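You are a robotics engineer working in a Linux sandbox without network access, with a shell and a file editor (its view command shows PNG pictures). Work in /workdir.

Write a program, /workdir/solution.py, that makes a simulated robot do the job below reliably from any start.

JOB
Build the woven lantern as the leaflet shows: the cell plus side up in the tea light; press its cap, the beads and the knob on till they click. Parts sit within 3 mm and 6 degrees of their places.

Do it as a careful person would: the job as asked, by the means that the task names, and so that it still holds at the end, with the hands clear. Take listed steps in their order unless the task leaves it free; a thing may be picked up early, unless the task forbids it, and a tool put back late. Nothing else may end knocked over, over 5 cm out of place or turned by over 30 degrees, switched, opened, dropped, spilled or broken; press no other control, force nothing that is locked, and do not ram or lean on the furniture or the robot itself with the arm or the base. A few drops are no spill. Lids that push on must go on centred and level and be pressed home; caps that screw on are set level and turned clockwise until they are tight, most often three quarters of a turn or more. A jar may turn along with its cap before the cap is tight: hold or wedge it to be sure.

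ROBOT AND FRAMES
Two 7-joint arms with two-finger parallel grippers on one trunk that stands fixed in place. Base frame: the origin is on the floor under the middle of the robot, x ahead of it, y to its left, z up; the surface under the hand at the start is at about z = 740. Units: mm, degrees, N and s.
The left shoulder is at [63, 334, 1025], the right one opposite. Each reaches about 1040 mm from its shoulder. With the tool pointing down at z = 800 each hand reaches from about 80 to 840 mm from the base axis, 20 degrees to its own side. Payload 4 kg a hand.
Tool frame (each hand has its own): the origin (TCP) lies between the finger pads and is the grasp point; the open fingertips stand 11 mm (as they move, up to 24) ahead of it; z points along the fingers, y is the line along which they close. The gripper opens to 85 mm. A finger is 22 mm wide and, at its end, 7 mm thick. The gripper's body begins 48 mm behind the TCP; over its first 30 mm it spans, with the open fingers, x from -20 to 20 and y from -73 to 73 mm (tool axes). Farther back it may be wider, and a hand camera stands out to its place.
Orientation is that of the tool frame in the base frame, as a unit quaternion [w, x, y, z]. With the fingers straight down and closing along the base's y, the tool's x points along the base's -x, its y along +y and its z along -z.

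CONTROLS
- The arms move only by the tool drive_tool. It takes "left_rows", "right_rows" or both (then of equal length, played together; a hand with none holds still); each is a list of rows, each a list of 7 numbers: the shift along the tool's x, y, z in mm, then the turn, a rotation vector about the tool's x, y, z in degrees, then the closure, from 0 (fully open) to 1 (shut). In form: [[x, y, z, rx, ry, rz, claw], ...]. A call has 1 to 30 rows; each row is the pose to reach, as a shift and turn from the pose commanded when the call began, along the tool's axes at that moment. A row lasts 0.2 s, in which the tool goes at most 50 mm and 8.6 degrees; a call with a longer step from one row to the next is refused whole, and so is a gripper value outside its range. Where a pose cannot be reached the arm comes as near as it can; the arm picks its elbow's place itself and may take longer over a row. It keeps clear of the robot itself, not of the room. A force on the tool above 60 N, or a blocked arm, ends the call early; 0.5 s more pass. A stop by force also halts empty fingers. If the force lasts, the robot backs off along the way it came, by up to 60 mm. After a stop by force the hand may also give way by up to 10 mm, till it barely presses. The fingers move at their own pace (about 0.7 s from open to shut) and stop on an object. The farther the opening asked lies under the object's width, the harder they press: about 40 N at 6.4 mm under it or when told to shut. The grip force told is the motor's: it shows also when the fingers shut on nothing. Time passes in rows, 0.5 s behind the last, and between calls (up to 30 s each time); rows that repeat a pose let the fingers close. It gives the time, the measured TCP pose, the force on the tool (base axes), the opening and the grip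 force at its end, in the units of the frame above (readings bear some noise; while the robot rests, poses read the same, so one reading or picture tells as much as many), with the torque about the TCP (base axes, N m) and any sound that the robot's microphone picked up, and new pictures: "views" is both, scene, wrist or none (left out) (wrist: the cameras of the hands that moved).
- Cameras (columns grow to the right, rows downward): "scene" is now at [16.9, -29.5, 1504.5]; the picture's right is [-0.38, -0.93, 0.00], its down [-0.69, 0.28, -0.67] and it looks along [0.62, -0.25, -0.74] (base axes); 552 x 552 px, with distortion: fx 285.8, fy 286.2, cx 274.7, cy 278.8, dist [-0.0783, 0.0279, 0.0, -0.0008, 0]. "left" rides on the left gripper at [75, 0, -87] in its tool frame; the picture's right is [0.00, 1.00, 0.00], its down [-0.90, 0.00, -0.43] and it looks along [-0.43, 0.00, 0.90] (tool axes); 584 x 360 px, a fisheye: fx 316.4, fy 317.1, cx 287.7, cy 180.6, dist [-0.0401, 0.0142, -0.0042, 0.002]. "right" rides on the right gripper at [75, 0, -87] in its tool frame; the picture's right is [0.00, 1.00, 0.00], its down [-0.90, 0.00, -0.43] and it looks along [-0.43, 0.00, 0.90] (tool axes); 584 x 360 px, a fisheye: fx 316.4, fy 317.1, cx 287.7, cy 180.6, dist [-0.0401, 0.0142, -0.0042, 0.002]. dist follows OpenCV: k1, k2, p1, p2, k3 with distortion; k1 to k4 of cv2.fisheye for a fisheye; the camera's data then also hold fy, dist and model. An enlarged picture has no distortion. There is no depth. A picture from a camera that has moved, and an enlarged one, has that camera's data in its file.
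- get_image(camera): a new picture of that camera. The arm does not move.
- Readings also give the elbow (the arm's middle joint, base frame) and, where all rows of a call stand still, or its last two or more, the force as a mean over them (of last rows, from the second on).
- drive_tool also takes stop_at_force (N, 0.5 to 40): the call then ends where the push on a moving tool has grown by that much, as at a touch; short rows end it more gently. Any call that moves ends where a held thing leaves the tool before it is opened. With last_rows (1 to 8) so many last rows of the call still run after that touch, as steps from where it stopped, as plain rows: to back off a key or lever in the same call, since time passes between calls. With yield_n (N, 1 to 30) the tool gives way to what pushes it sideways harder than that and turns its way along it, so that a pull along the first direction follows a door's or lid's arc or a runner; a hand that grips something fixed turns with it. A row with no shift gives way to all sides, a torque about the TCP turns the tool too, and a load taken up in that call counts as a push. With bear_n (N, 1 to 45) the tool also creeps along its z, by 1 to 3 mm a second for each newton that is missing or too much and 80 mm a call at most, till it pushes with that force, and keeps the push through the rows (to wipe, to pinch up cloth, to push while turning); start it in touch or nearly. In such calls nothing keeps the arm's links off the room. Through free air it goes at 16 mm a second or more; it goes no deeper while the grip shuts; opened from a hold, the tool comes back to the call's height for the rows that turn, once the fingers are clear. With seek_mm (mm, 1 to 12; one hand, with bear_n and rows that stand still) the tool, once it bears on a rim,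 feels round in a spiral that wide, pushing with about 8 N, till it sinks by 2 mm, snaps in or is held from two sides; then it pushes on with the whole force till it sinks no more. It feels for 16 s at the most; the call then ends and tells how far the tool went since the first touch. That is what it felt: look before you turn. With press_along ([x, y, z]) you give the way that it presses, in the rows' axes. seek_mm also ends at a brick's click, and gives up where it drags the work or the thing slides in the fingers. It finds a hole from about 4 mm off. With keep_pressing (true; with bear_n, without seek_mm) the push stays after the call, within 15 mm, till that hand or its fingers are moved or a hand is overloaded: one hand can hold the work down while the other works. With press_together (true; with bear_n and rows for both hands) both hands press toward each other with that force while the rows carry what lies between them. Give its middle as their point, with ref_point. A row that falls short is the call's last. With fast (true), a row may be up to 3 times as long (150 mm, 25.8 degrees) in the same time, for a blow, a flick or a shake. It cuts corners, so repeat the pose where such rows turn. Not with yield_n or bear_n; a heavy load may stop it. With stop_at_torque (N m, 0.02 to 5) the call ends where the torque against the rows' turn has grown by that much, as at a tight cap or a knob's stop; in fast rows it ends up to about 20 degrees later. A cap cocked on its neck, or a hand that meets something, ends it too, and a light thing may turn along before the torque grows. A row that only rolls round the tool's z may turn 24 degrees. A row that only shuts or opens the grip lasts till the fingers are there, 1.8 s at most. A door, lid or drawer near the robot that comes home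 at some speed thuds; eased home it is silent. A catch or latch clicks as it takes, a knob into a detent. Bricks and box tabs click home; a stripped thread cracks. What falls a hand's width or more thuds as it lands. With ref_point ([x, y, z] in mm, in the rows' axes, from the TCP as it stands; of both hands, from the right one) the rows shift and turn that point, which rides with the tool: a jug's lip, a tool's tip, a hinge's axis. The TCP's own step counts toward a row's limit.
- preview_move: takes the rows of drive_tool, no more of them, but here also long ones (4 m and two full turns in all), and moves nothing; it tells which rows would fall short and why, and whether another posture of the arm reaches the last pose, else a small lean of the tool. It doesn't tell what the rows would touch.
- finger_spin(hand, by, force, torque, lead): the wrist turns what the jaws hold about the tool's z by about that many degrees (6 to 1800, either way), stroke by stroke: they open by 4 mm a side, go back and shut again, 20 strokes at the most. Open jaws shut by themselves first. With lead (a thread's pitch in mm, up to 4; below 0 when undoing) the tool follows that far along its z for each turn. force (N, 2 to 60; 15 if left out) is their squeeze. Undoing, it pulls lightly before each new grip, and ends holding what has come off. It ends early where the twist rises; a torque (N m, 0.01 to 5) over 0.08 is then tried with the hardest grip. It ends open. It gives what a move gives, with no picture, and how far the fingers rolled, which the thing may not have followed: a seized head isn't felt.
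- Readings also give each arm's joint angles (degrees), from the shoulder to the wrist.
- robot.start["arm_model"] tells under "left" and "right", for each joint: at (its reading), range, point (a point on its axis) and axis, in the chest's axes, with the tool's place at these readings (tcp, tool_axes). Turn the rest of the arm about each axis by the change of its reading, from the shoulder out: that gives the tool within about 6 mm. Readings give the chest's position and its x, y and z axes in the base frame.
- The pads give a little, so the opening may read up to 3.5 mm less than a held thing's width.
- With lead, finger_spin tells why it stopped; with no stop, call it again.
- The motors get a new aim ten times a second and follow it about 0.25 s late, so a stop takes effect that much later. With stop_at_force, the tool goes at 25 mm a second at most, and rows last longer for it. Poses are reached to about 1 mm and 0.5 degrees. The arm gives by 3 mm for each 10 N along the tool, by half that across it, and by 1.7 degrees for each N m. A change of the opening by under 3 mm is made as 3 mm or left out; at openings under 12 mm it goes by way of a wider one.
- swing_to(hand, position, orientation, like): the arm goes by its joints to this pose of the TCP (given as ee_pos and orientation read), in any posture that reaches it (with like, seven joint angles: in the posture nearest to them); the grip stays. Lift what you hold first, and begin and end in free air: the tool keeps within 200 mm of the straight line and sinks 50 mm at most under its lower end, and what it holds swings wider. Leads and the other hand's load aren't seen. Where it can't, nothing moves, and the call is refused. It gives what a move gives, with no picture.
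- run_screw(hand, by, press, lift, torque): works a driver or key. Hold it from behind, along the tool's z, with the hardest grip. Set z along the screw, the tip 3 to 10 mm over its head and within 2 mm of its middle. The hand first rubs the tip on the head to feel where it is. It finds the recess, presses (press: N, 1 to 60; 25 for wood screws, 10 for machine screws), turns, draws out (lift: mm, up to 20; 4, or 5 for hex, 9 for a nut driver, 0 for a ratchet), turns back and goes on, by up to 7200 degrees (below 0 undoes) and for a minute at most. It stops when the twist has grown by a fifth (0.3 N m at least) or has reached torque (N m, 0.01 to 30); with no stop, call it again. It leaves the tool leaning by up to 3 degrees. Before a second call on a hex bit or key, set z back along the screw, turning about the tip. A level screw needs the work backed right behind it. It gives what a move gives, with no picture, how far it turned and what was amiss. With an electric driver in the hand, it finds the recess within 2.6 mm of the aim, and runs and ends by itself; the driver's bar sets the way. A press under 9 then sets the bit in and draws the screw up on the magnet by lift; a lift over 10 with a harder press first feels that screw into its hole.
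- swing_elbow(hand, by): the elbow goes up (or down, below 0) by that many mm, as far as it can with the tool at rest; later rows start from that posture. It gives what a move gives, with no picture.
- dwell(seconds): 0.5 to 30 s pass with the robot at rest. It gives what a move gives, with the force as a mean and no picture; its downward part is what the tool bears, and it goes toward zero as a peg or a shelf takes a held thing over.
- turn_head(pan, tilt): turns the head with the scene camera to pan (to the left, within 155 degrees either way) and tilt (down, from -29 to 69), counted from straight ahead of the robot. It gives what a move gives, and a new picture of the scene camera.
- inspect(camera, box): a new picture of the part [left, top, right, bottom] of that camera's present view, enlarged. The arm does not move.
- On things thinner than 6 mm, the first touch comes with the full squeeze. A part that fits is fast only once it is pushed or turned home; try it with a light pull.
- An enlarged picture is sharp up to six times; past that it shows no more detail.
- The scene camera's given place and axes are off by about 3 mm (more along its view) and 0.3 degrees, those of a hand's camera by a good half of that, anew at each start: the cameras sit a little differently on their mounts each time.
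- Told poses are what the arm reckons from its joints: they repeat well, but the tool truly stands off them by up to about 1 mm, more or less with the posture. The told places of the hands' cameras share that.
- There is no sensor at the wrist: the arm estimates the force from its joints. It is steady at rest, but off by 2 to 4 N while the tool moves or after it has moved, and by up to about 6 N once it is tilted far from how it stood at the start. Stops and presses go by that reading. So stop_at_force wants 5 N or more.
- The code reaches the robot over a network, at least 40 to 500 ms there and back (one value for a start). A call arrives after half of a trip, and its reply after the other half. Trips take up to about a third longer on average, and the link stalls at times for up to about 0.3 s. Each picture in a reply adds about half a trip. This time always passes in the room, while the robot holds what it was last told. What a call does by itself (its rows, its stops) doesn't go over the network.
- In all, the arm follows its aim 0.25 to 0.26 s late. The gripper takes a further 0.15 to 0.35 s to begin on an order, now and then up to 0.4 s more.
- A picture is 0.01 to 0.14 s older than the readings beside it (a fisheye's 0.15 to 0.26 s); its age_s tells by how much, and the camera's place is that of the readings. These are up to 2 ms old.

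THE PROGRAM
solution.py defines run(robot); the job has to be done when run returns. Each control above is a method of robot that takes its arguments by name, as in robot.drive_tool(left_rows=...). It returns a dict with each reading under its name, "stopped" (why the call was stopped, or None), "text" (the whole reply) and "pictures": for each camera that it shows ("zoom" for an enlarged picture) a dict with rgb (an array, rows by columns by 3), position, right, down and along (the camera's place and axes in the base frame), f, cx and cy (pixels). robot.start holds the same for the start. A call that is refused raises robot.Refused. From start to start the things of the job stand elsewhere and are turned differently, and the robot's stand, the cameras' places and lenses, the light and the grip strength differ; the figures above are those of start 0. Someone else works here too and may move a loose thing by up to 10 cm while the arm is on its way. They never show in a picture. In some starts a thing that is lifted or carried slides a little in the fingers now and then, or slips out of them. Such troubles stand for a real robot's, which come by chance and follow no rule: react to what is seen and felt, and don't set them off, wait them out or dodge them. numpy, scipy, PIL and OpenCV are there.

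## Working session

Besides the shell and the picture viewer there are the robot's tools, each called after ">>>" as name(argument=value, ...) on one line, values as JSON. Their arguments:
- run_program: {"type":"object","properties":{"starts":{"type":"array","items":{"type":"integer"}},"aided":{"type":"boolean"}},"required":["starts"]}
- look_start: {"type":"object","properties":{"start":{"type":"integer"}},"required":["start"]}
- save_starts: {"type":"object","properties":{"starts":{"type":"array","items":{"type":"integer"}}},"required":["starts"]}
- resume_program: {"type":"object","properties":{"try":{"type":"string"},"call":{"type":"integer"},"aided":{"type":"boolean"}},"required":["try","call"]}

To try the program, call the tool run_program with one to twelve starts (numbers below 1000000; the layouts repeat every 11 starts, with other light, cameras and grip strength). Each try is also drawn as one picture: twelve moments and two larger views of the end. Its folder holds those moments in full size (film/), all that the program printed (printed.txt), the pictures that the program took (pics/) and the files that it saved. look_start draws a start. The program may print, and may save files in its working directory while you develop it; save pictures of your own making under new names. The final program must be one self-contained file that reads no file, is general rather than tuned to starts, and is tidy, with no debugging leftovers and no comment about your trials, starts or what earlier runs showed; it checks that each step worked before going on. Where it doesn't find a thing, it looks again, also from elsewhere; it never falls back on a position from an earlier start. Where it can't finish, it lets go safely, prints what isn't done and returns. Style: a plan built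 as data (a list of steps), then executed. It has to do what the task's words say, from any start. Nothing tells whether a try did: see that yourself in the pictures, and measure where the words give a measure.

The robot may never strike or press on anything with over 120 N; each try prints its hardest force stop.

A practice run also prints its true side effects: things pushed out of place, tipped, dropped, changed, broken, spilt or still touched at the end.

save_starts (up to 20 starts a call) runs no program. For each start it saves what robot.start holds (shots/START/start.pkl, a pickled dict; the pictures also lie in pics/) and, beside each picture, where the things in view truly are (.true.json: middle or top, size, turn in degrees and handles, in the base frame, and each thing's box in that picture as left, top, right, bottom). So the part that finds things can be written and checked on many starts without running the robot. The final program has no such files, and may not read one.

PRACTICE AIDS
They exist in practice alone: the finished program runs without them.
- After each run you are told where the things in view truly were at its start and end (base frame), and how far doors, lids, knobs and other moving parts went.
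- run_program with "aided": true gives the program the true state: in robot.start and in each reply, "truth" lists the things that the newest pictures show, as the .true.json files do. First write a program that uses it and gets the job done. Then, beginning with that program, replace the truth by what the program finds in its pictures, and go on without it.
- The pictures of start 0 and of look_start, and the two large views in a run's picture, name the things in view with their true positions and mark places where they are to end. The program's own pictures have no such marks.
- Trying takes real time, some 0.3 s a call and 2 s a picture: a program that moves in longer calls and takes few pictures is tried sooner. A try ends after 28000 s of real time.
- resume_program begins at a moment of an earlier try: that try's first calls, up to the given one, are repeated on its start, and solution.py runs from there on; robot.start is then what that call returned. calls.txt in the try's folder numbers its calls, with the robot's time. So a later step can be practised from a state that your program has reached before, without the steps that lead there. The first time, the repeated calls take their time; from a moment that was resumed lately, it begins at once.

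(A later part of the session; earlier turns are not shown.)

>>> run_program(starts=[0])

```text
start 0: the program ran to its end; ended at 32 s after 34 calls; force stops 0; side effects: none; picture: runs/007_start0/film.png
truly, at the start (base frame, mm): tea light body middle [575.0, -280.0, 747.0], turned -9.0 degrees; coin cell middle [520.0, -227.0, 756.0], turned -90.0 degrees; paper shade middle [625.0, -165.0, 775.0], turned -63.0 degrees; grooved post middle [718.0, -140.0, 812.0], turned -90.0 degrees; grooved post middle [772.0, -140.0, 812.0], turned -90.0 degrees; grooved post middle [718.0, -194.0, 812.0], turned -90.0 degrees; grooved post middle [772.0, -194.0, 812.0], turned -90.0 degrees; red woven panel middle [617.0, -627.0, 795.0], turned -90.0 degrees; blue woven panel middle [663.0, -627.0, 795.0], turned -90.0 degrees; red woven panel middle [755.0, -627.0, 795.0], turned -90.0 degrees; blue woven panel middle [709.0, -627.0, 795.0], turned -90.0 degrees; top frame middle [764.0, -377.0, 744.0], turned 2.0 degrees; red card arch middle [525.0, -627.0, 774.0], turned -90.0 degrees; blue card arch middle [571.0, -627.0, 778.0], turned -90.0 degrees; flame cap middle [670.0, -258.0, 755.0], turned -49.0 degrees; gold bead middle [463.0, -468.0, 749.0], turned -97.0 degrees
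truly, at the end (base frame, mm): tea light body middle [575.0, -280.0, 747.0], turned -9.0 degrees; coin cell middle [520.0, -227.0, 756.0], turned -90.0 degrees; paper shade middle [625.0, -165.0, 775.0], turned -63.0 degrees; grooved post middle [718.0, -140.0, 812.0], turned -90.0 degrees; grooved post middle [772.0, -140.0, 812.0], turned -90.0 degrees; grooved post middle [718.0, -194.0, 812.0], turned -90.0 degrees; grooved post middle [772.0, -194.0, 812.0], turned -90.0 degrees; red woven panel middle [617.0, -627.0, 795.0], turned -90.0 degrees; blue woven panel middle [663.0, -627.0, 795.0], turned -90.0 degrees; red woven panel middle [755.0, -627.0, 795.0], turned -90.0 degrees; blue woven panel middle [709.0, -627.0, 795.0], turned -90.0 degrees; top frame middle [764.0, -377.0, 744.0], turned 2.0 degrees; red card arch middle [525.0, -627.0, 774.0], turned -90.0 degrees; blue card arch middle [571.0, -627.0, 778.0], turned -90.0 degrees; flame cap middle [670.0, -258.0, 755.0], turned -49.0 degrees; gold bead middle [463.0, -468.0, 749.0], turned -97.0 degrees
out of reach, approached as far as the arm can: row 1 (row 1: joint 6, 7 at its end (1 is at the shoulder); short by 33.0 mm and 7.0 degrees)
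  11.0     > right hand out of reach, approached as far as the arm can: row 1 (row 1: joint 6, 7 at its end (1 is at the shoulder); short by 22.0 mm and 7.0 degrees)
  12.2     > right hand out of reach, approached as far as the arm can: row 1 (row 1: joint 6, 7 at its end (1 is at the shoulder); short by 17.0 mm and 8.0 degrees)
  13.3     > right hand out of reach, approached as far as the arm can: row 1 (row 1: joint 6, 7 at its end (1 is at the shoulder); short by 36.0 mm and 7.0 degrees)
  14.4     > right hand out of reach, approached as far as the arm can: row 1 (row 1: joint 6, 7 at its end (1 is at the shoulder); short by 37.0 mm and 6.0 degrees)
  15.6     > right hand out of reach, approached as far as the arm can: row 1 (row 1: joint 6, 7 at its end (1 is at the shoulder); short by 38.0 mm and 6.0 degrees)
  18.4     > right hand out of reach, approached as far as the arm can: row 2 (row 2: joint 6, 7 at its end (1 is at the shoulder); short by 13.0 mm and 7.0 degrees)
  19.3     > right hand out of reach, approached as far as the arm can: row 1 (row 1: joint 6, 7 at its end (1 is at the shoulder); short by 14.0 mm and 8.0 degrees)
  20.7     > right hand out of reach, approached as far as the arm can: row 2 (row 2: joint 6, 7 at its end (1 is at the shoulder); short by 22.0 mm and 1.0 degrees)
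  21.7     > right hand out of reach, approached as far as the arm can: row 1 (row 1: joint 6, 7 at its end (1 is at the shoulder); short by 26.0 mm and 1.0 degrees)
  23.1     > right hand out of reach, approached as far as the arm can: row 2 (row 2: joint 6, 7 at its end (1 is at the shoulder); short by 8.0 mm and 7.0 degrees)
  23.9     > right hand out of reach, approached as far as the arm can: row 1 (row 1: joint 6, 7 at its end (1 is at the shoulder); short by 8.0 mm and 7.0 degrees)
  25.2     > right hand out of reach, approached as far as the arm can: row 2 (row 2: joint 6, 7 at its end (1 is at the shoulder); short by 15.0 mm and 7.0 degrees)
  26.1     > right hand out of reach, approached as far as the arm can: row 1 (row 1: joint 6, 7 at its end (1 is at the shoulder); short by 19.0 mm and 8.0 degrees)
  29.3     > right hand out of reach, approached as far as the arm can: row 1 (row 1: joint 6, 7 at its end (1 is at the shoulder); short by 19.0 mm and 7.0 degrees)
Stopped: the base is not to be felt
```

```bash
cd /workdir; cat runs/007_start0/printed.txt | cut -c1-250 | head -150
```

```text
   6.4     > right hand out of reach, approached as far as the arm can: row 14 (row 14: joint 6, 7 at its end (1 is at the shoulder); short by 6.0 mm and 6.0 degrees)
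   7.5     > right hand out of reach, approached as far as the arm can: row 1 (row 1: joint 6, 7 at its end (1 is at the shoulder); short by 17.0 mm and 7.0 degrees)
   8.7     > right hand out of reach, approached as far as the arm can: row 1 (row 1: joint 6, 7 at its end (1 is at the shoulder); short by 28.0 mm and 7.0 degrees)
   9.8     > right hand out of reach, approached as far as the arm can: row 1 (row 1: joint 6, 7 at its end (1 is at the shoulder); short by 33.0 mm and 7.0 degrees)
  11.0     > right hand out of reach, approached as far as the arm can: row 1 (row 1: joint 6, 7 at its end (1 is at the shoulder); short by 22.0 mm and 7.0 degrees)
  12.2     > right hand out of reach, approached as far as the arm can: row 1 (row 1: joint 6, 7 at its end (1 is at the shoulder); short by 17.0 mm and 8.0 degrees)
  13.3     > right hand out of reach, approached as far as the arm can: row 1 (row 1: joint 6, 7 at its end (1 is at the shoulder); short by 36.0 mm and 7.0 degrees)
  14.4     > right hand out of reach, approached as far as the arm can: row 1 (row 1: joint 6, 7 at its end (1 is at the shoulder); short by 37.0 mm and 6.0 degrees)
  15.6     > right hand out of reach, approached as far as the arm can: row 1 (row 1: joint 6, 7 at its end (1 is at the shoulder); short by 38.0 mm and 6.0 degrees)
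  18.4     > right hand out of reach, approached as far as the arm can: row 2 (row 2: joint 6, 7 at its end (1 is at the shoulder); short by 13.0 mm and 7.0 degrees)
  19.3     > right hand out of reach, approached as far as the arm can: row 1 (row 1: joint 6, 7 at its end (1 is at the shoulder); short by 14.0 mm and 8.0 degrees)
  20.7     > right hand out of reach, approached as far as the arm can: row 2 (row 2: joint 6, 7 at its end (1 is at the shoulder); short by 22.0 mm and 1.0 degrees)
  21.7     > right hand out of reach, approached as far as the arm can: row 1 (row 1: joint 6, 7 at its end (1 is at the shoulder); short by 26.0 mm and 1.0 degrees)
  23.1     > right hand out of reach, approached as far as the arm can: row 2 (row 2: joint 6, 7 at its end (1 is at the shoulder); short by 8.0 mm and 7.0 degrees)
  23.9     > right hand out of reach, approached as far as the arm can: row 1 (row 1: joint 6, 7 at its end (1 is at the shoulder); short by 8.0 mm and 7.0 degrees)
  25.2     > right hand out of reach, approached as far as the arm can: row 2 (row 2: joint 6, 7 at its end (1 is at the shoulder); short by 15.0 mm and 7.0 degrees)
  26.1     > right hand out of reach, approached as far as the arm can: row 1 (row 1: joint 6, 7 at its end (1 is at the shoulder); short by 19.0 mm and 8.0 degrees)
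  29.3     > right hand out of reach, approached as far as the arm can: row 1 (row 1: joint 6, 7 at its end (1 is at the shoulder); short by 19.0 mm and 7.0 degrees)
Stopped: the base is not to be felt
```

```bash
cd /workdir && ls && wc -l src/* dev/* && cat dev/build.sh dev/hooks.py
```

```text
__pycache__
dev
pics
runs
shots
solution.py
src
start0
   77 src/10_geometry.py
   93 src/20_shapes.py
   95 src/25_parts.py
  175 src/30_vision.py
  137 src/40_hand.py
  164 src/50_survey.py
   73 src/60_kinds.py
  344 src/70_builder.py
    2 dev/build.sh
   57 dev/core.py
   50 dev/hooks.py
   55 dev/lib0.py
   13 dev/mont.py
   37 dev/off.py
    8 dev/x_survey.py
 1380 total
#!/bin/sh
cd /workdir; cat src/[0-9]*.py "$@" > solution.py; python3 -m py_compile solution.py


import pickle as _pk, os as _os, time as _tm
from PIL import Image as _Im
np.set_printoptions(precision=2, suppress=True, linewidth=200)
_S = dict(n=0, t=0, calls=0)
RESUME = None
ONLY = None
def p6(T): return np.r_[T[:3, 3], turn_of(T)].round(2)
def note(*a): print('%6.1f' % _S['t'], *a)
def devread(hand, reply):
    _S['t'] = reply['time']; _S['j'] = reply[hand.side + '_joint angles']
    for l in reply['text'].split('\n'):
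        if not l.startswith(('time', 'left_', 'right_', 'chest', 'head pan', 'right joints allow', 'left joints allow')):
            note('    >', l[:60] if 'changed by as much' in l else l[:300])
def show(tag, views, items, others=()):
    ims = []
    for view in views:
        im = view.rgb.copy()
        for shape, T in items:
            p, t = visible_edges(shape, T, view, others)
            if not len(p): continue
            ok = agreement(view, apply(T, p), t @ T[:3, :3].T)
            for (u, v), k in zip(view.project(apply(T, p)), ok):
                cv2.circle(im, (int(u * 16), int(v * 16)), 14, (0, 255, 0) if k else (255, 0, 255), -1, cv2.LINE_AA, 4)
        c = np.zeros((584, 584, 3), 'u1'); c[:im.shape[0], :im.shape[1]] = im[:584, :584]
        ims.append(c)
    _S['n'] += 1
    name = 'o%03d_%s' % (_S['n'], tag.replace(' ', '_'))
    _Im.fromarray(np.hstack(ims)).save(name + '.jpg', quality=90)
def checkpoint(b, step):
    sv = b.survey
    key = id(sv)
    if _S.get('sv') is not sv:
        _S['sv'] = sv; _S['svn'] = 'sv%d.pkl' % PLAN.index(step)
        _pk.dump(([{k: v for k, v in w.__dict__.items() if k not in ('_slopes', 'hiding')} for w in sv.views]), open(_S['svn'], 'wb'))
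    d = {k: v for k, v in b.__dict__.items() if k not in ('hand', 'watcher', 'survey')}
    h = [{k: v for k, v in x.__dict__.items() if k not in ('robot', 'lens')} for x in (b.hand, b.watcher)]
    lens = [{k: v for k, v in x.lens.__dict__.items() if k != 'rgb'} for x in (b.hand, b.watcher)]
    _pk.dump((d, h, lens, _S['svn'], _S['t']), open('ck%d.pkl' % PLAN.index(step), 'wb'))
def _mk(cls, d):
    o = cls.__new__(cls); o.__dict__.update(d); return o
def restore(robot, folder, k):
    d, h, lens, svn, t = _pk.load(open(f'{folder}/ck{k}.pkl', 'rb'))
    b = _mk(Builder, d)
    b.hand, b.watcher = (_mk(Hand, dict(x, robot=robot, lens=_mk(View, dict(l, rgb=np.zeros((360, 584, 3), 'u1'))))) for x, l in zip(h, lens))
    b.survey = Survey([_mk(View, dict(v, _slopes={}, hiding=[])) for v in _pk.load(open(f'{folder}/{svn}', 'rb'))], unhidden_pixels(b.hand), b.hand.shoulder)
    return b
def resume(robot, builder, steps):
    return builder, ([s for i, s in enumerate(steps) if i in ONLY] if ONLY else steps)
```

```bash
cd /workdir && cat src/10_* src/20_* src/25_*
```

```text
from dataclasses import dataclass
from functools import lru_cache

import cv2
import numpy as np
from scipy.optimize import least_squares
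from scipy.spatial import ConvexHull
from scipy.spatial.transform import Rotation


class Trouble(Exception):
    """A step did not go as planned."""


# ---------------------------------------------------------------- poses (4 x 4, mm and degrees)

def pose(position=(0, 0, 0), turn=(0, 0, 0)):
    """The pose with this position and this rotation vector."""
    T = np.eye(4)
    T[:3, :3] = Rotation.from_rotvec(np.array(turn, float), degrees=True).as_matrix()
    T[:3, 3] = position
    return T


def shift(x=0.0, y=0.0, z=0.0):
    return pose((x, y, z))


def turned(x=0.0, y=0.0, z=0.0):
    return pose(turn=(x, y, z))


def inv(T):
    return np.linalg.inv(T)


def apply(T, points):
    return np.asarray(points, float) @ T[:3, :3].T + T[:3, 3]


def turn_of(T):
    return Rotation.from_matrix(T[:3, :3]).as_rotvec(degrees=True)


def yaw_of(T):
    return float(np.degrees(np.arctan2(T[1, 0], T[0, 0])))


def lean_of(T):
    return float(np.degrees(np.arccos(np.clip(T[2, 2], -1, 1))))


def at(T, position):
    """T's orientation at another position."""
    T = T.copy()
    T[:3, 3] = position
    return T


def between(A, B, share):
    """The pose that lies this share of the way from A to B."""
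    return at(A @ pose(turn=share * turn_of(inv(A) @ B)), A[:3, 3] + share * (B[:3, 3] - A[:3, 3]))


def norm(v):
    return np.linalg.norm(v, axis=-1)


def unit(v):
    v = np.asarray(v, float)
    return v / np.maximum(norm(v), 1e-9)[..., None]


def wrap(angle, period=360.0):
    return (angle + period / 2) % period - period / 2


# ---------------------------------------------------------------- shapes

class Shape:
    """A thing as the cameras see it: its edges, and convex solids that hide what lies behind them."""

    def __init__(self):
        self.points, self.tangents = np.zeros((0, 3)), np.zeros((0, 3))
        self.solids, self.walls, self.balls = [], [], []

    def line(self, corners, step, closed=False):
        corners = np.array(corners, float)
        ends = np.roll(corners, -1, axis=0) if closed else corners[1:]
        for a, b in zip(corners, ends):
            count = max(1, int(round(norm(b - a) / step)))
            share = (np.arange(count)[:, None] + 0.75) / (count + 0.5)
            self.points = np.vstack([self.points, a + share * (b - a)])
            self.tangents = np.vstack([self.tangents, np.tile(unit(b - a), (count, 1))])
        return self

    def rectangle(self, x, y, z, half_x, half_y, step):
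        return self.line([(x + i * half_x, y + j * half_y, z) for i, j in CORNERS], step, closed=True)

    def circle(self, radius, z, count=48):
        rim = ring(count)
        self.points = np.vstack([self.points, radius * rim + (0, 0, z)])
        self.tangents = np.vstack([self.tangents, np.cross(UP, rim)])
        return self

    def solid(self, corners):
        self.solids.append(np.unique(ConvexHull(corners).equations.round(6), axis=0))
        return self

    def box(self, xs, ys, zs):
        return self.solid([(x, y, z) for x in xs for y in ys for z in zs])

    def drum(self, radius, low, high, step=None):
        """An upright cylinder; with a step, its two outlines count as edges."""
        if step:
            self.walls.append((radius, np.arange(low + step, high - step / 2, step)))
        return self.solid(np.vstack([radius * ring(24) + (0, 0, z) for z in (low, high)]))

    def ball(self, radius, z):
        self.balls.append((radius, z))
        return self.solid(np.vstack([radius * np.cos(a) * ring(10) + (0, 0, max(0, z + radius * np.sin(a)))
                                     for a in np.radians([-55, -25, 0, 25, 50, 75])]))

    def edges(self, eye):
        """Points and directions of the edges and outlines, for an eye in the shape's own frame."""
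        points, tangents = [self.points], [self.tangents]
        for radius, heights in self.walls:
            if norm(eye[:2]) > 1.2 * radius:
                for side in (-1, 1):
                    angle = np.arctan2(eye[1], eye[0]) + side * np.arccos(radius / norm(eye[:2]))
                    points.append([(radius * np.cos(angle), radius * np.sin(angle), z) for z in heights])
                    tangents.append(np.tile(UP, (len(heights), 1)))
        for radius, z in self.balls:
            sight = eye - (0, 0, z)
            a = unit(np.cross(sight, (0.01, 0.02, 1)))
            b = unit(np.cross(sight, a))
            rim = ring(60) @ np.array([a, b, UP])
            near = (radius / norm(sight)) ** 2
            outline = (0, 0, z) + near * sight + radius * np.sqrt(1 - near) * rim
            points.append(outline[outline[:, 2] > 1])
            tangents.append(np.cross(unit(sight), rim)[outline[:, 2] > 1])
        return np.vstack(points), np.vstack(tangents)

    def hides(self, points, eye, margin):
        """Which points (in the shape's frame) its solids, grown by the margin, hide from the eye."""
        hidden = np.zeros(len(points), bool)
        for planes in self.solids:
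            height = points @ planes[:, :3].T + planes[:, 3] - margin
            rate = (eye - points) @ planes[:, :3].T
            rate[np.abs(rate) < 1e-9] = 1e-9
            cut = -height / rate
            enter = np.where(rate < 0, cut, 0).max(axis=1).clip(0)
            leave = np.where(rate > 0, cut, 1).min(axis=1).clip(None, 1)
            hidden |= enter < leave
        return hidden

    def distance(self, points):
        """About how far these points (in the shape's frame) lie outside it."""
        return np.min([(points @ planes[:, :3].T + planes[:, 3]).max(axis=1) for planes in self.solids], axis=0)


def ring(count):
    angle = np.arange(count) * 2 * np.pi / count
    return np.column_stack([np.cos(angle), np.sin(angle), np.zeros(count)])


UP = np.array([0.0, 0.0, 1.0])
CORNERS = ((1, 1), (-1, 1), (-1, -1), (1, -1))


# ---------------------------------------------------------------- the parts of the kit (mm)

TABLE = 740.0
BASE_TOP = 24.0
POST_SPAN = 46.0
POST_HEIGHT = 102.0
FRAME_THICK = 8.0
ARCH_RADIUS = 51.0


def base_shape():
    """Origin: the middle of its top."""
    shape = Shape().rectangle(0, 0, 0, 58, 58, 6).circle(25.4, 7, 36).box((-58, 58), (-58, 58), (-16, 0))
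    for i, j in CORNERS:
        shape.rectangle(i * POST_SPAN, j * POST_SPAN, 0, 5.1, 5.1, 1.7)
    rim = ring(12)
    for a, b in zip(rim, np.roll(rim, 1, axis=0)):
        shape.solid([r * c + (0, 0, z) for r in (21, 25.4) for c in (a, b) for z in (0, 7)])
    return shape


def body_shape():
    return Shape().drum(19, 0, 8, 2).drum(16.5, 8, 14, 2).circle(19, 0).circle(19, 8).circle(16.5, 14)


def cell_shape():
    return Shape().drum(12.25, 0, 5).circle(12.25, 0, 30).circle(12.25, 5, 72)


def cap_shape():
    flame = np.vstack([r * ring(8) + (0, 0, z) for r, z in ((2, 11), (4.5, 18), (3.8, 24), (0.8, 31))])
    return Shape().drum(19.4, 0, 11, 2).circle(19.4, 0, 60).circle(19.4, 11, 60).solid(flame)


def shade_shape():
    return Shape().drum(28.3, 0, 70, 4).circle(28.3, 0, 60).circle(28.3, 70, 60)


def post_shape():
    """Origin: where the tenon meets the shaft."""
    shape = Shape().drum(3, POST_HEIGHT, POST_HEIGHT + 15, 1.5).box((-3, 3), (-3, 3), (0, POST_HEIGHT))
    shape.box((-4, 4), (-4, 4), (-12, 0))
    for i, j in CORNERS:
        shape.box((1.8 * i, 7 * i), (1.8 * j, 7 * j), (0, POST_HEIGHT))
        shape.line([(6.85 * i, 6.85 * j, 1), (6.85 * i, 6.85 * j, POST_HEIGHT - 1)], 4)
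        for x, y in ((1.9 * i, 6.9 * j), (6.9 * i, 1.9 * j)):
            shape.line([(x, y, 1), (x, y, POST_HEIGHT - 5)], 7)
        for z in (0, POST_HEIGHT):
            shape.line([(3 * i, 6.9 * j, z), (6.9 * i, 6.9 * j, z), (6.9 * i, 3 * j, z)], 1.3)
    return shape


def panel_shape():
    """Origin: the middle of its lower edge, which runs along x."""
    shape = Shape().box((-42.5, 42.5), (-1.2, 1.2), (0, 100))
    for y in (-1.2, 1.2):
        for x in (-42.5, 42.5):
            shape.line([(x, y, 3), (x, y, 97)], 3)
        for z in (0, 100):
            shape.line([(-40, y, z), (40, y, z)], 3)
    return shape


def frame_shape():
    shape = Shape()
    for z in (0, FRAME_THICK):
        shape.rectangle(0, 0, z, 58, 58, 6).rectangle(0, 0, z, 31, 31, 6)
    for i, j in CORNERS:
        shape.rectangle(i * POST_SPAN, j * POST_SPAN, FRAME_THICK, 3.5, 3.5, 2.4)
    for s in (-1, 1):
        shape.box((-58, 58), (31 * s, 58 * s), (0, FRAME_THICK)).box((31 * s, 58 * s), (-58, 58), (0, FRAME_THICK))
        shape.rectangle(44 * s, 0, FRAME_THICK, 5.3, 1.9, 2.6).rectangle(0, 44 * s, FRAME_THICK, 1.9, 5.3, 2.6)
    return shape


def arch_shape():
    """Origin: the middle between its feet, which lie along x."""
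    shape = Shape()
    bow = np.array([(np.cos(a), 0, np.sin(a)) for a in np.radians(np.arange(0, 181, 5))])
    for y in (-1.5, 1.5):
        for radius in (ARCH_RADIUS - 14, ARCH_RADIUS):
            shape.line(radius * bow[:18] + (0, y, 0), 4).line(radius * bow[19:] + (0, y, 0), 4)
    for k in range(0, 36, 3):
        shape.solid([r * c + (0, y, 0) for r in (ARCH_RADIUS - 13.6, ARCH_RADIUS) for y in (-1.5, 1.5)
                     for c in bow[max(k - 1, 0):k + 4]])
    return shape


SHAPES = {
    "base": base_shape(), "tea light": body_shape(), "cell": cell_shape(), "cap": cap_shape(),
    "shade": shade_shape(), "post": post_shape(), "panel": panel_shape(), "frame": frame_shape(),
    "bead": Shape().ball(9.4, 7.7), "arch": arch_shape(), "knob": Shape().ball(11.9, 9.7),
}
```

```bash
cd /workdir && cat src/30_* src/40_*
```

```text
# ---------------------------------------------------------------- pictures and fitting

class View:
    """A picture with its camera; mount is the correction to the camera's told pose."""

    def __init__(self, picture, mount=np.eye(4)):
        self.rgb = np.ascontiguousarray(picture["rgb"], np.uint8)
        self.told = pose(picture["position"])
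        axes = np.column_stack([picture["right"], picture["down"], picture["along"]])
        self.told[:3, :3] = Rotation.from_matrix(axes).as_matrix()
        self.camera = self.told @ mount
        self.focal = np.array([picture["f"], picture.get("fy") or picture["f"]])
        self.centre = np.array([picture["cx"], picture["cy"]])
        self.model, self.dist = picture.get("model"), picture.get("dist")
        self._slopes = {}

    @property
    def eye(self):
        return self.camera[:3, 3]

    def project(self, points):
        local = (np.asarray(points, float) - self.eye) @ self.camera[:3, :3]
        flat = local[..., :2] / np.maximum(local[..., 2:], 1e-3)
        if self.model:
            r, k = np.maximum(norm(flat)[..., None], 1e-9), self.dist
            if self.model == "fisheye":
                t = np.arctan(r)
                flat = flat * t * (1 + k[0] * t ** 2 + k[1] * t ** 4 + k[2] * t ** 6 + k[3] * t ** 8) / r
            else:
                flat = flat * (1 + k[0] * r ** 2 + k[1] * r ** 4)
        return flat * self.focal + self.centre

    def contains(self, pixels, border=3):
        size = np.array(self.rgb.shape[1::-1])
        return ((pixels >= border) & (pixels <= size - 1 - border)).all(axis=-1)

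    def slopes(self, blur):
        """The gradients of the three colours along columns and rows, scaled so that a step gives its height."""
        if blur not in self._slopes:
            tones = cv2.GaussianBlur(self.rgb.astype(np.float32), (0, 0), blur)
            gain = np.sqrt(2 * np.pi * (blur ** 2 + 1)) / 8 * 140 / (40 + tones.mean(axis=2, keepdims=True))
            self._slopes[blur] = [(cv2.Sobel(tones, cv2.CV_32F, *way) * gain).astype(np.float32)
                                  for way in ((1, 0), (0, 1))]
        return self._slopes[blur]

    def normals(self, points, tangents):
        along = unit(self.project(points + 0.1 * tangents) - self.project(points))
        return np.column_stack([-along[:, 1], along[:, 0]])

    def edge_score(self, pixels, normals, blur):
        """How much the picture looks like an edge with these normals at these pixels, from 0 to 1."""
        gx, gy = (sample(g, pixels) for g in self.slopes(blur))
        nx, ny = normals[:, :1].astype(np.float32), normals[:, 1:].astype(np.float32)
        step = (norm(gx * nx + gy * ny) - 1.5 * norm(gy * nx - gx * ny)).clip(0)
        return step / (step + 30)

    def match(self, points, tangents, reach):
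        """For each model edge point, the nearest clear edge along its normal: pixels, normals, weights."""
        pixels, normals = self.project(points), self.normals(points, tangents)
        along = np.column_stack([normals[:, 1], -normals[:, 0]])
        offsets = np.arange(-reach - 1, reach + 1.1, 0.5)
        profile = 0
        for aside in (-2, 0, 2):
            where = (pixels + aside * along)[:, None] + offsets[:, None] * normals[:, None]
            gx, gy = (sample(g, where, cv2.INTER_CUBIC) for g in self.slopes(1.0))
            profile = profile + (gx * normals[:, None, :1] + gy * normals[:, None, 1:]) / 3
        step = norm(profile)
        before, here, after = step[:, :-4], step[:, 2:-2], step[:, 4:]
        peak = (here >= step[:, 1:-3]) & (here > step[:, 3:-1]) & (here > 10)
        merit = peak * here / (here + 40) * np.exp(-0.5 * (offsets[2:-2] / (0.7 * reach)) ** 2)
        index = np.arange(len(points)), merit.argmax(axis=1)
        a, b, c = before[index], here[index], after[index]
        found = offsets[2:-2][index[1]] + np.clip(0.5 * (c - a) / np.maximum(2 * b - a - c, 1e-6), -0.5, 0.5)
        return pixels + found[:, None] * normals, normals, (merit[index] > 0) * b / (b + 40)


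def sample(image, pixels, method=cv2.INTER_LINEAR):
    pixels = np.clip(pixels, -1e4, 1e4).astype(np.float32)
    return cv2.remap(image, pixels[..., 0], pixels[..., 1], method)


def visible_edges(shape, T, view, others=()):
    """The edge points and directions of a shape at T, in its own frame, that nothing hides in this view."""
    eye = apply(inv(T), view.eye)
    points, tangents = shape.edges(eye)
    world = apply(T, points)
    shown = view.contains(view.project(world)) & ~shape.hides(points, eye, -0.15)
    shown &= norm(np.cross(tangents, unit(eye - points))) > 0.12
    for other, U in others:
        shown &= ~other.hides(apply(inv(U), world), apply(inv(U), view.eye), 0.3)
    return points[shown], tangents[shown]


def moved(T, change):
    return T @ pose(change[:3], change[3:])


def search_pose(shape, posed, spread, views, others):
    """The change of the guessed pose, within about twice the spread, that puts most edges on edges."""
    clouds, guess = [], posed(np.zeros(6))
    for view in views:
        points, tangents = visible_edges(shape, guess, view, others)
        thin = slice(None, None, len(points) // 160 + 1)
        points, tangents = points[thin], tangents[thin]
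        if len(points):
            pixels = view.project(apply(guess, points))
            rates = np.array([view.project(apply(posed(0.1 * axis), points)) - pixels
                              for axis in np.eye(6)]) / 0.1
            clouds.append((view, pixels, view.normals(apply(guess, points), tangents @ guess[:3, :3].T), rates))
    if not clouds:
        return np.zeros(6)
    gain = np.sqrt(np.mean(np.concatenate([norm(c[3]) ** 2 for c in clouds], axis=1), axis=1)) + 1e-6
    random = np.random.default_rng(0)
    changes = random.uniform(-2, 2, (4000, 6)) * spread
    changes[:800] *= 0.4
    for blur, keep, copies in ((3.0, 60, 25), (2.0, 30, 30), (1.5, 15, 30), (1.0, 1, 0)):
        score = sum(view.edge_score(pixels + np.tensordot(changes, rates, 1), normals, blur).sum(axis=1)
                    for view, pixels, normals, rates in clouds)
        score *= 1 - 0.01 * ((changes / np.maximum(spread, 1e-6)) ** 2).sum(axis=1)
        best = changes[np.argsort(-score)[:keep]]
        scatter = random.normal(size=(keep * copies, 6)) * np.minimum(0.5 * spread, 0.8 * blur / gain)
        changes = np.vstack([best, np.repeat(best, copies, axis=0) + scatter])
    return changes[0]


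def misfit(view, points, match):
    """Weighted, softly limited distances in pixels of projected points from their matched edges."""
    pixels, normals, weights = match
    gap = ((view.project(points) - pixels) * normals).sum(axis=1)
    return weights * np.sign(gap) * np.sqrt(np.log1p(gap ** 2))


def agreement(view, points, tangents):
    """Which model edge points have an edge of the picture close by."""
    if not len(points):
        return np.zeros(0, bool)
    pixels, _, weights = view.match(points, tangents, 4)
    slack = np.maximum(1.2, 0.25 * view.focal[0] / norm(points - view.eye))
    return (weights > 0.25) & (norm(pixels - view.project(points)) < slack)


def fit(shape, guess, spread, views, others=(), pivot=None):
    """The pose of a shape near a guess, and the share of its edges that the pictures bear out.

    spread tells how unsure the guess is along and about the axes of the pivot (if none, the shape's own);
    others are the shapes that may hide it."""
    pivot = guess if pivot is None else pivot
    from_pivot = inv(pivot) @ guess

    def posed(values):
        return moved(pivot, values) @ from_pivot

    spread = np.array(spread, float)
    free = spread > 0
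    change = search_pose(shape, posed, spread, views, others)
    for reach in (6, 4, 3):
        T = posed(change)
        edges = [(view, *visible_edges(shape, T, view, others)) for view in views]
        edges = [edge for edge in edges if len(edge[1])]
        if sum(len(points) for _, points, _ in edges) < 12:
            return guess, 0.0
        matches = [view.match(apply(T, points), tangents @ T[:3, :3].T, reach) for view, points, tangents in edges]

        def residuals(values):
            change[free] = values
            U = posed(change)
            return np.concatenate([values / spread[free]] + [
                0.5 * misfit(view, apply(U, points), match) for (view, points, _), match in zip(edges, matches)])

        change[free] = least_squares(residuals, change[free], x_scale=spread[free], max_nfev=15).x
    T = posed(change)
    borne = [agreement(view, apply(T, points), tangents @ T[:3, :3].T) for view, points, tangents in edges]
    return T, float(np.concatenate(borne).mean())


# ---------------------------------------------------------------- the hands

WIDEST = 85.0
CAMERA_AT = np.array([75.0, 0.0, -87.0])
CAMERA_ALONG = np.array([-0.432, 0.0, 0.902])
WRIST_BEHIND = 310.0
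ARM_LENGTH = 724.0


def tool(position, yaw=180.0, tilt=0.0):
    """A tool pose, fingers down. At yaw 180 the camera is on the far side; tilt swings the fingers toward it."""
    return pose(position, (0, 0, yaw)) @ turned(y=180 + tilt)


def fingertips(width):
    """How far the fingertips stand ahead of the TCP at this opening."""
    return float(np.sqrt(57.1 ** 2 - (width / 2 - 5.5) ** 2)) - 32.6


def gripper_shape(width):
    shape, tip, gap = Shape(), fingertips(width), width / 2
    for s in (-1, 1):
        shape.box((-11, 11), (s * gap, s * (gap + 7)), (tip - 38, tip))
        shape.box((-8, 8), (s * (gap + 6), s * (gap + 14)), (tip - 40, tip - 6))
        shape.solid([(x, s * y, z) for x in (-19, 19) for y, z in (
            (gap + 1, tip - 37), (gap + 29, tip - 44), (gap + 33, tip - 50), (63 + gap / 3, -62), (40, -95), (3, -80))])
    return shape.box((-38, 38), (-43, 43), (-330, -100)).box((-20, 20), (-30, 30), (-100, -48)) \
        .box((60, 100), (-17, 17), (-120, -84)).box((-54, -30), (-17, 17), (-122, -84))


@lru_cache(maxsize=None)
def gripper_skin(width):
    """Points on the gripper's outside, in the tool frame."""
    shape, clouds = gripper_shape(width), []
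    tip = fingertips(width)
    for pitch, zs, half_x, half_y in ((2.5, (tip - 40, tip), 12, width / 2 + 16), (6.0, (-200, tip - 40), 102, 80)):
        grid = np.mgrid[-half_x:half_x:pitch, -half_y:half_y:pitch, zs[1] - 0.1:zs[0]:-pitch].reshape(3, -1).T
        depth = -shape.distance(grid)
        clouds.append(grid[(depth >= -0.2 * pitch) & (depth < 0.8 * pitch)])
    return np.vstack(clouds)


class Hand:
    """One arm with its gripper and camera, moved by poses in the base frame."""

    def __init__(self, robot, side):
        self.robot, self.side = robot, side
        start = robot.start
        self.shoulder = np.add(start["chest position"], start["arm_model"][side]["point"][1])
        self.mount = np.eye(4)
        self.clicks = 0
        self.read(start)
        self.aim = self.pose
        self.opening = min(self.width, WIDEST)
        self.lens = View(start["pictures"][side])
        self.camera_on_tool = inv(self.pose) @ self.lens.told

    def read(self, reply):
        w, x, y, z = reply[self.side + "_orientation"]
        self.pose = pose(reply[self.side + "_ee_pos"], Rotation.from_quat([x, y, z, w]).as_rotvec(degrees=True))
        self.force = np.array(reply[self.side + "_contact_force"], float)
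        self.width = reply[self.side + "_width"]
        self.stopped = reply["stopped"]
        self.clicks += "click" in reply["text"]
        devread(self, reply)  #DEV

    def drive(self, poses, **options):
        """Run one call through these poses."""
        claw = float(np.clip(1 - self.opening / WIDEST, 0, 1))
        steps = [inv(self.aim) @ T for T in poses]
        rows = [[*map(float, step[:3, 3]), *map(float, turn_of(step)), claw] for step in steps]
        self.read(self.robot.drive_tool(**{self.side + "_rows": rows}, **options))
        off = norm(self.pose[:3, 3] - poses[-1][:3, 3]) + norm(turn_of(inv(self.pose) @ poses[-1]))
        pushed = norm(self.force) > 5
        if self.stopped or "bear_n" in options or (off > 3.5 and not pushed):
            self.aim = self.pose
        else:
            self.aim = poses[-1] if pushed else between(poses[-1], self.pose, 0.4)

    def move(self, *waypoints, step=40.0, **options):
        """Go straight from waypoint to waypoint, by at most step mm a row. False if something stopped it."""
        poses, here = [], self.aim
        for goal in waypoints:
            count = int(np.ceil(max(norm(goal[:3, 3] - here[:3, 3]) / step, norm(turn_of(inv(here) @ goal)) / 8, 1)))
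            poses += [between(here, goal, (k + 1) / count) for k in range(count)]
            here = goal
        for first in range(0, len(poses), 29):
            part = poses[first:first + 29]
            self.drive(part + part[-1:], **options)
            if self.stopped:
                return False
            if first + 29 < len(poses) and norm(self.aim[:3, 3] - part[-1][:3, 3]) > 3:
                return False
            if first + 29 < len(poses):
                self.aim = part[-1]
        return True

    def settle(self, goal, points=((0, 0, 20),), within=0.3):
        """Work off the arm's dead band, until these points of the tool frame stand over their places."""
        for _ in range(9):
            off = apply(self.pose, points) - apply(goal, points)
            if norm(off[:, :2]).max() < within and np.abs(off[:, 2]).max() < 2 * within:
                return
            if not self.move(goal, step=10):
                return
        note('   unsettled', off.round(2).tolist())  #DEV

    def spare_reach(self, T):
        return ARM_LENGTH - norm(apply(T, (0, 0, -WRIST_BEHIND)) - self.shoulder)

    def within_reach(self, T):
        """T, drawn in toward the shoulder at the same height if it lies too far out."""
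        while self.spare_reach(T) < 0:
            T = pose(2 * unit((self.shoulder - apply(T, (0, 0, -WRIST_BEHIND))) * (1, 1, 0))) @ T
        return T

    def grip(self, opening):
        self.opening = opening
        self.drive([self.aim] * 3)

    def picture(self):
        return View(self.robot.get_image(camera=self.side)["pictures"][self.side], self.mount)

    def enlarged(self, points, margin=10.0):
        """An enlarged picture that shows these points and margin mm around them."""
        self.lens.camera = self.pose @ self.camera_on_tool @ self.mount
        points = np.atleast_2d(points)
        size = np.array(self.lens.rgb.shape[1::-1])
        pixels = np.clip(self.lens.project(points), 0, size)
        low, high = pixels.min(axis=0), pixels.max(axis=0)
        half = max(48, (high - low).max() / 2 + margin * self.lens.focal[0] / norm(points - self.lens.eye).min())
        middle = np.clip((low + high) / 2, np.minimum(half, size / 2), size - np.minimum(half, size / 2))
        box = np.concatenate([np.maximum(middle - half, 0), np.minimum(middle + half, size)])
        reply = self.robot.inspect(camera=self.side, box=[int(round(v)) for v in box])
        return View(reply["pictures"]["zoom"], self.mount)
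```

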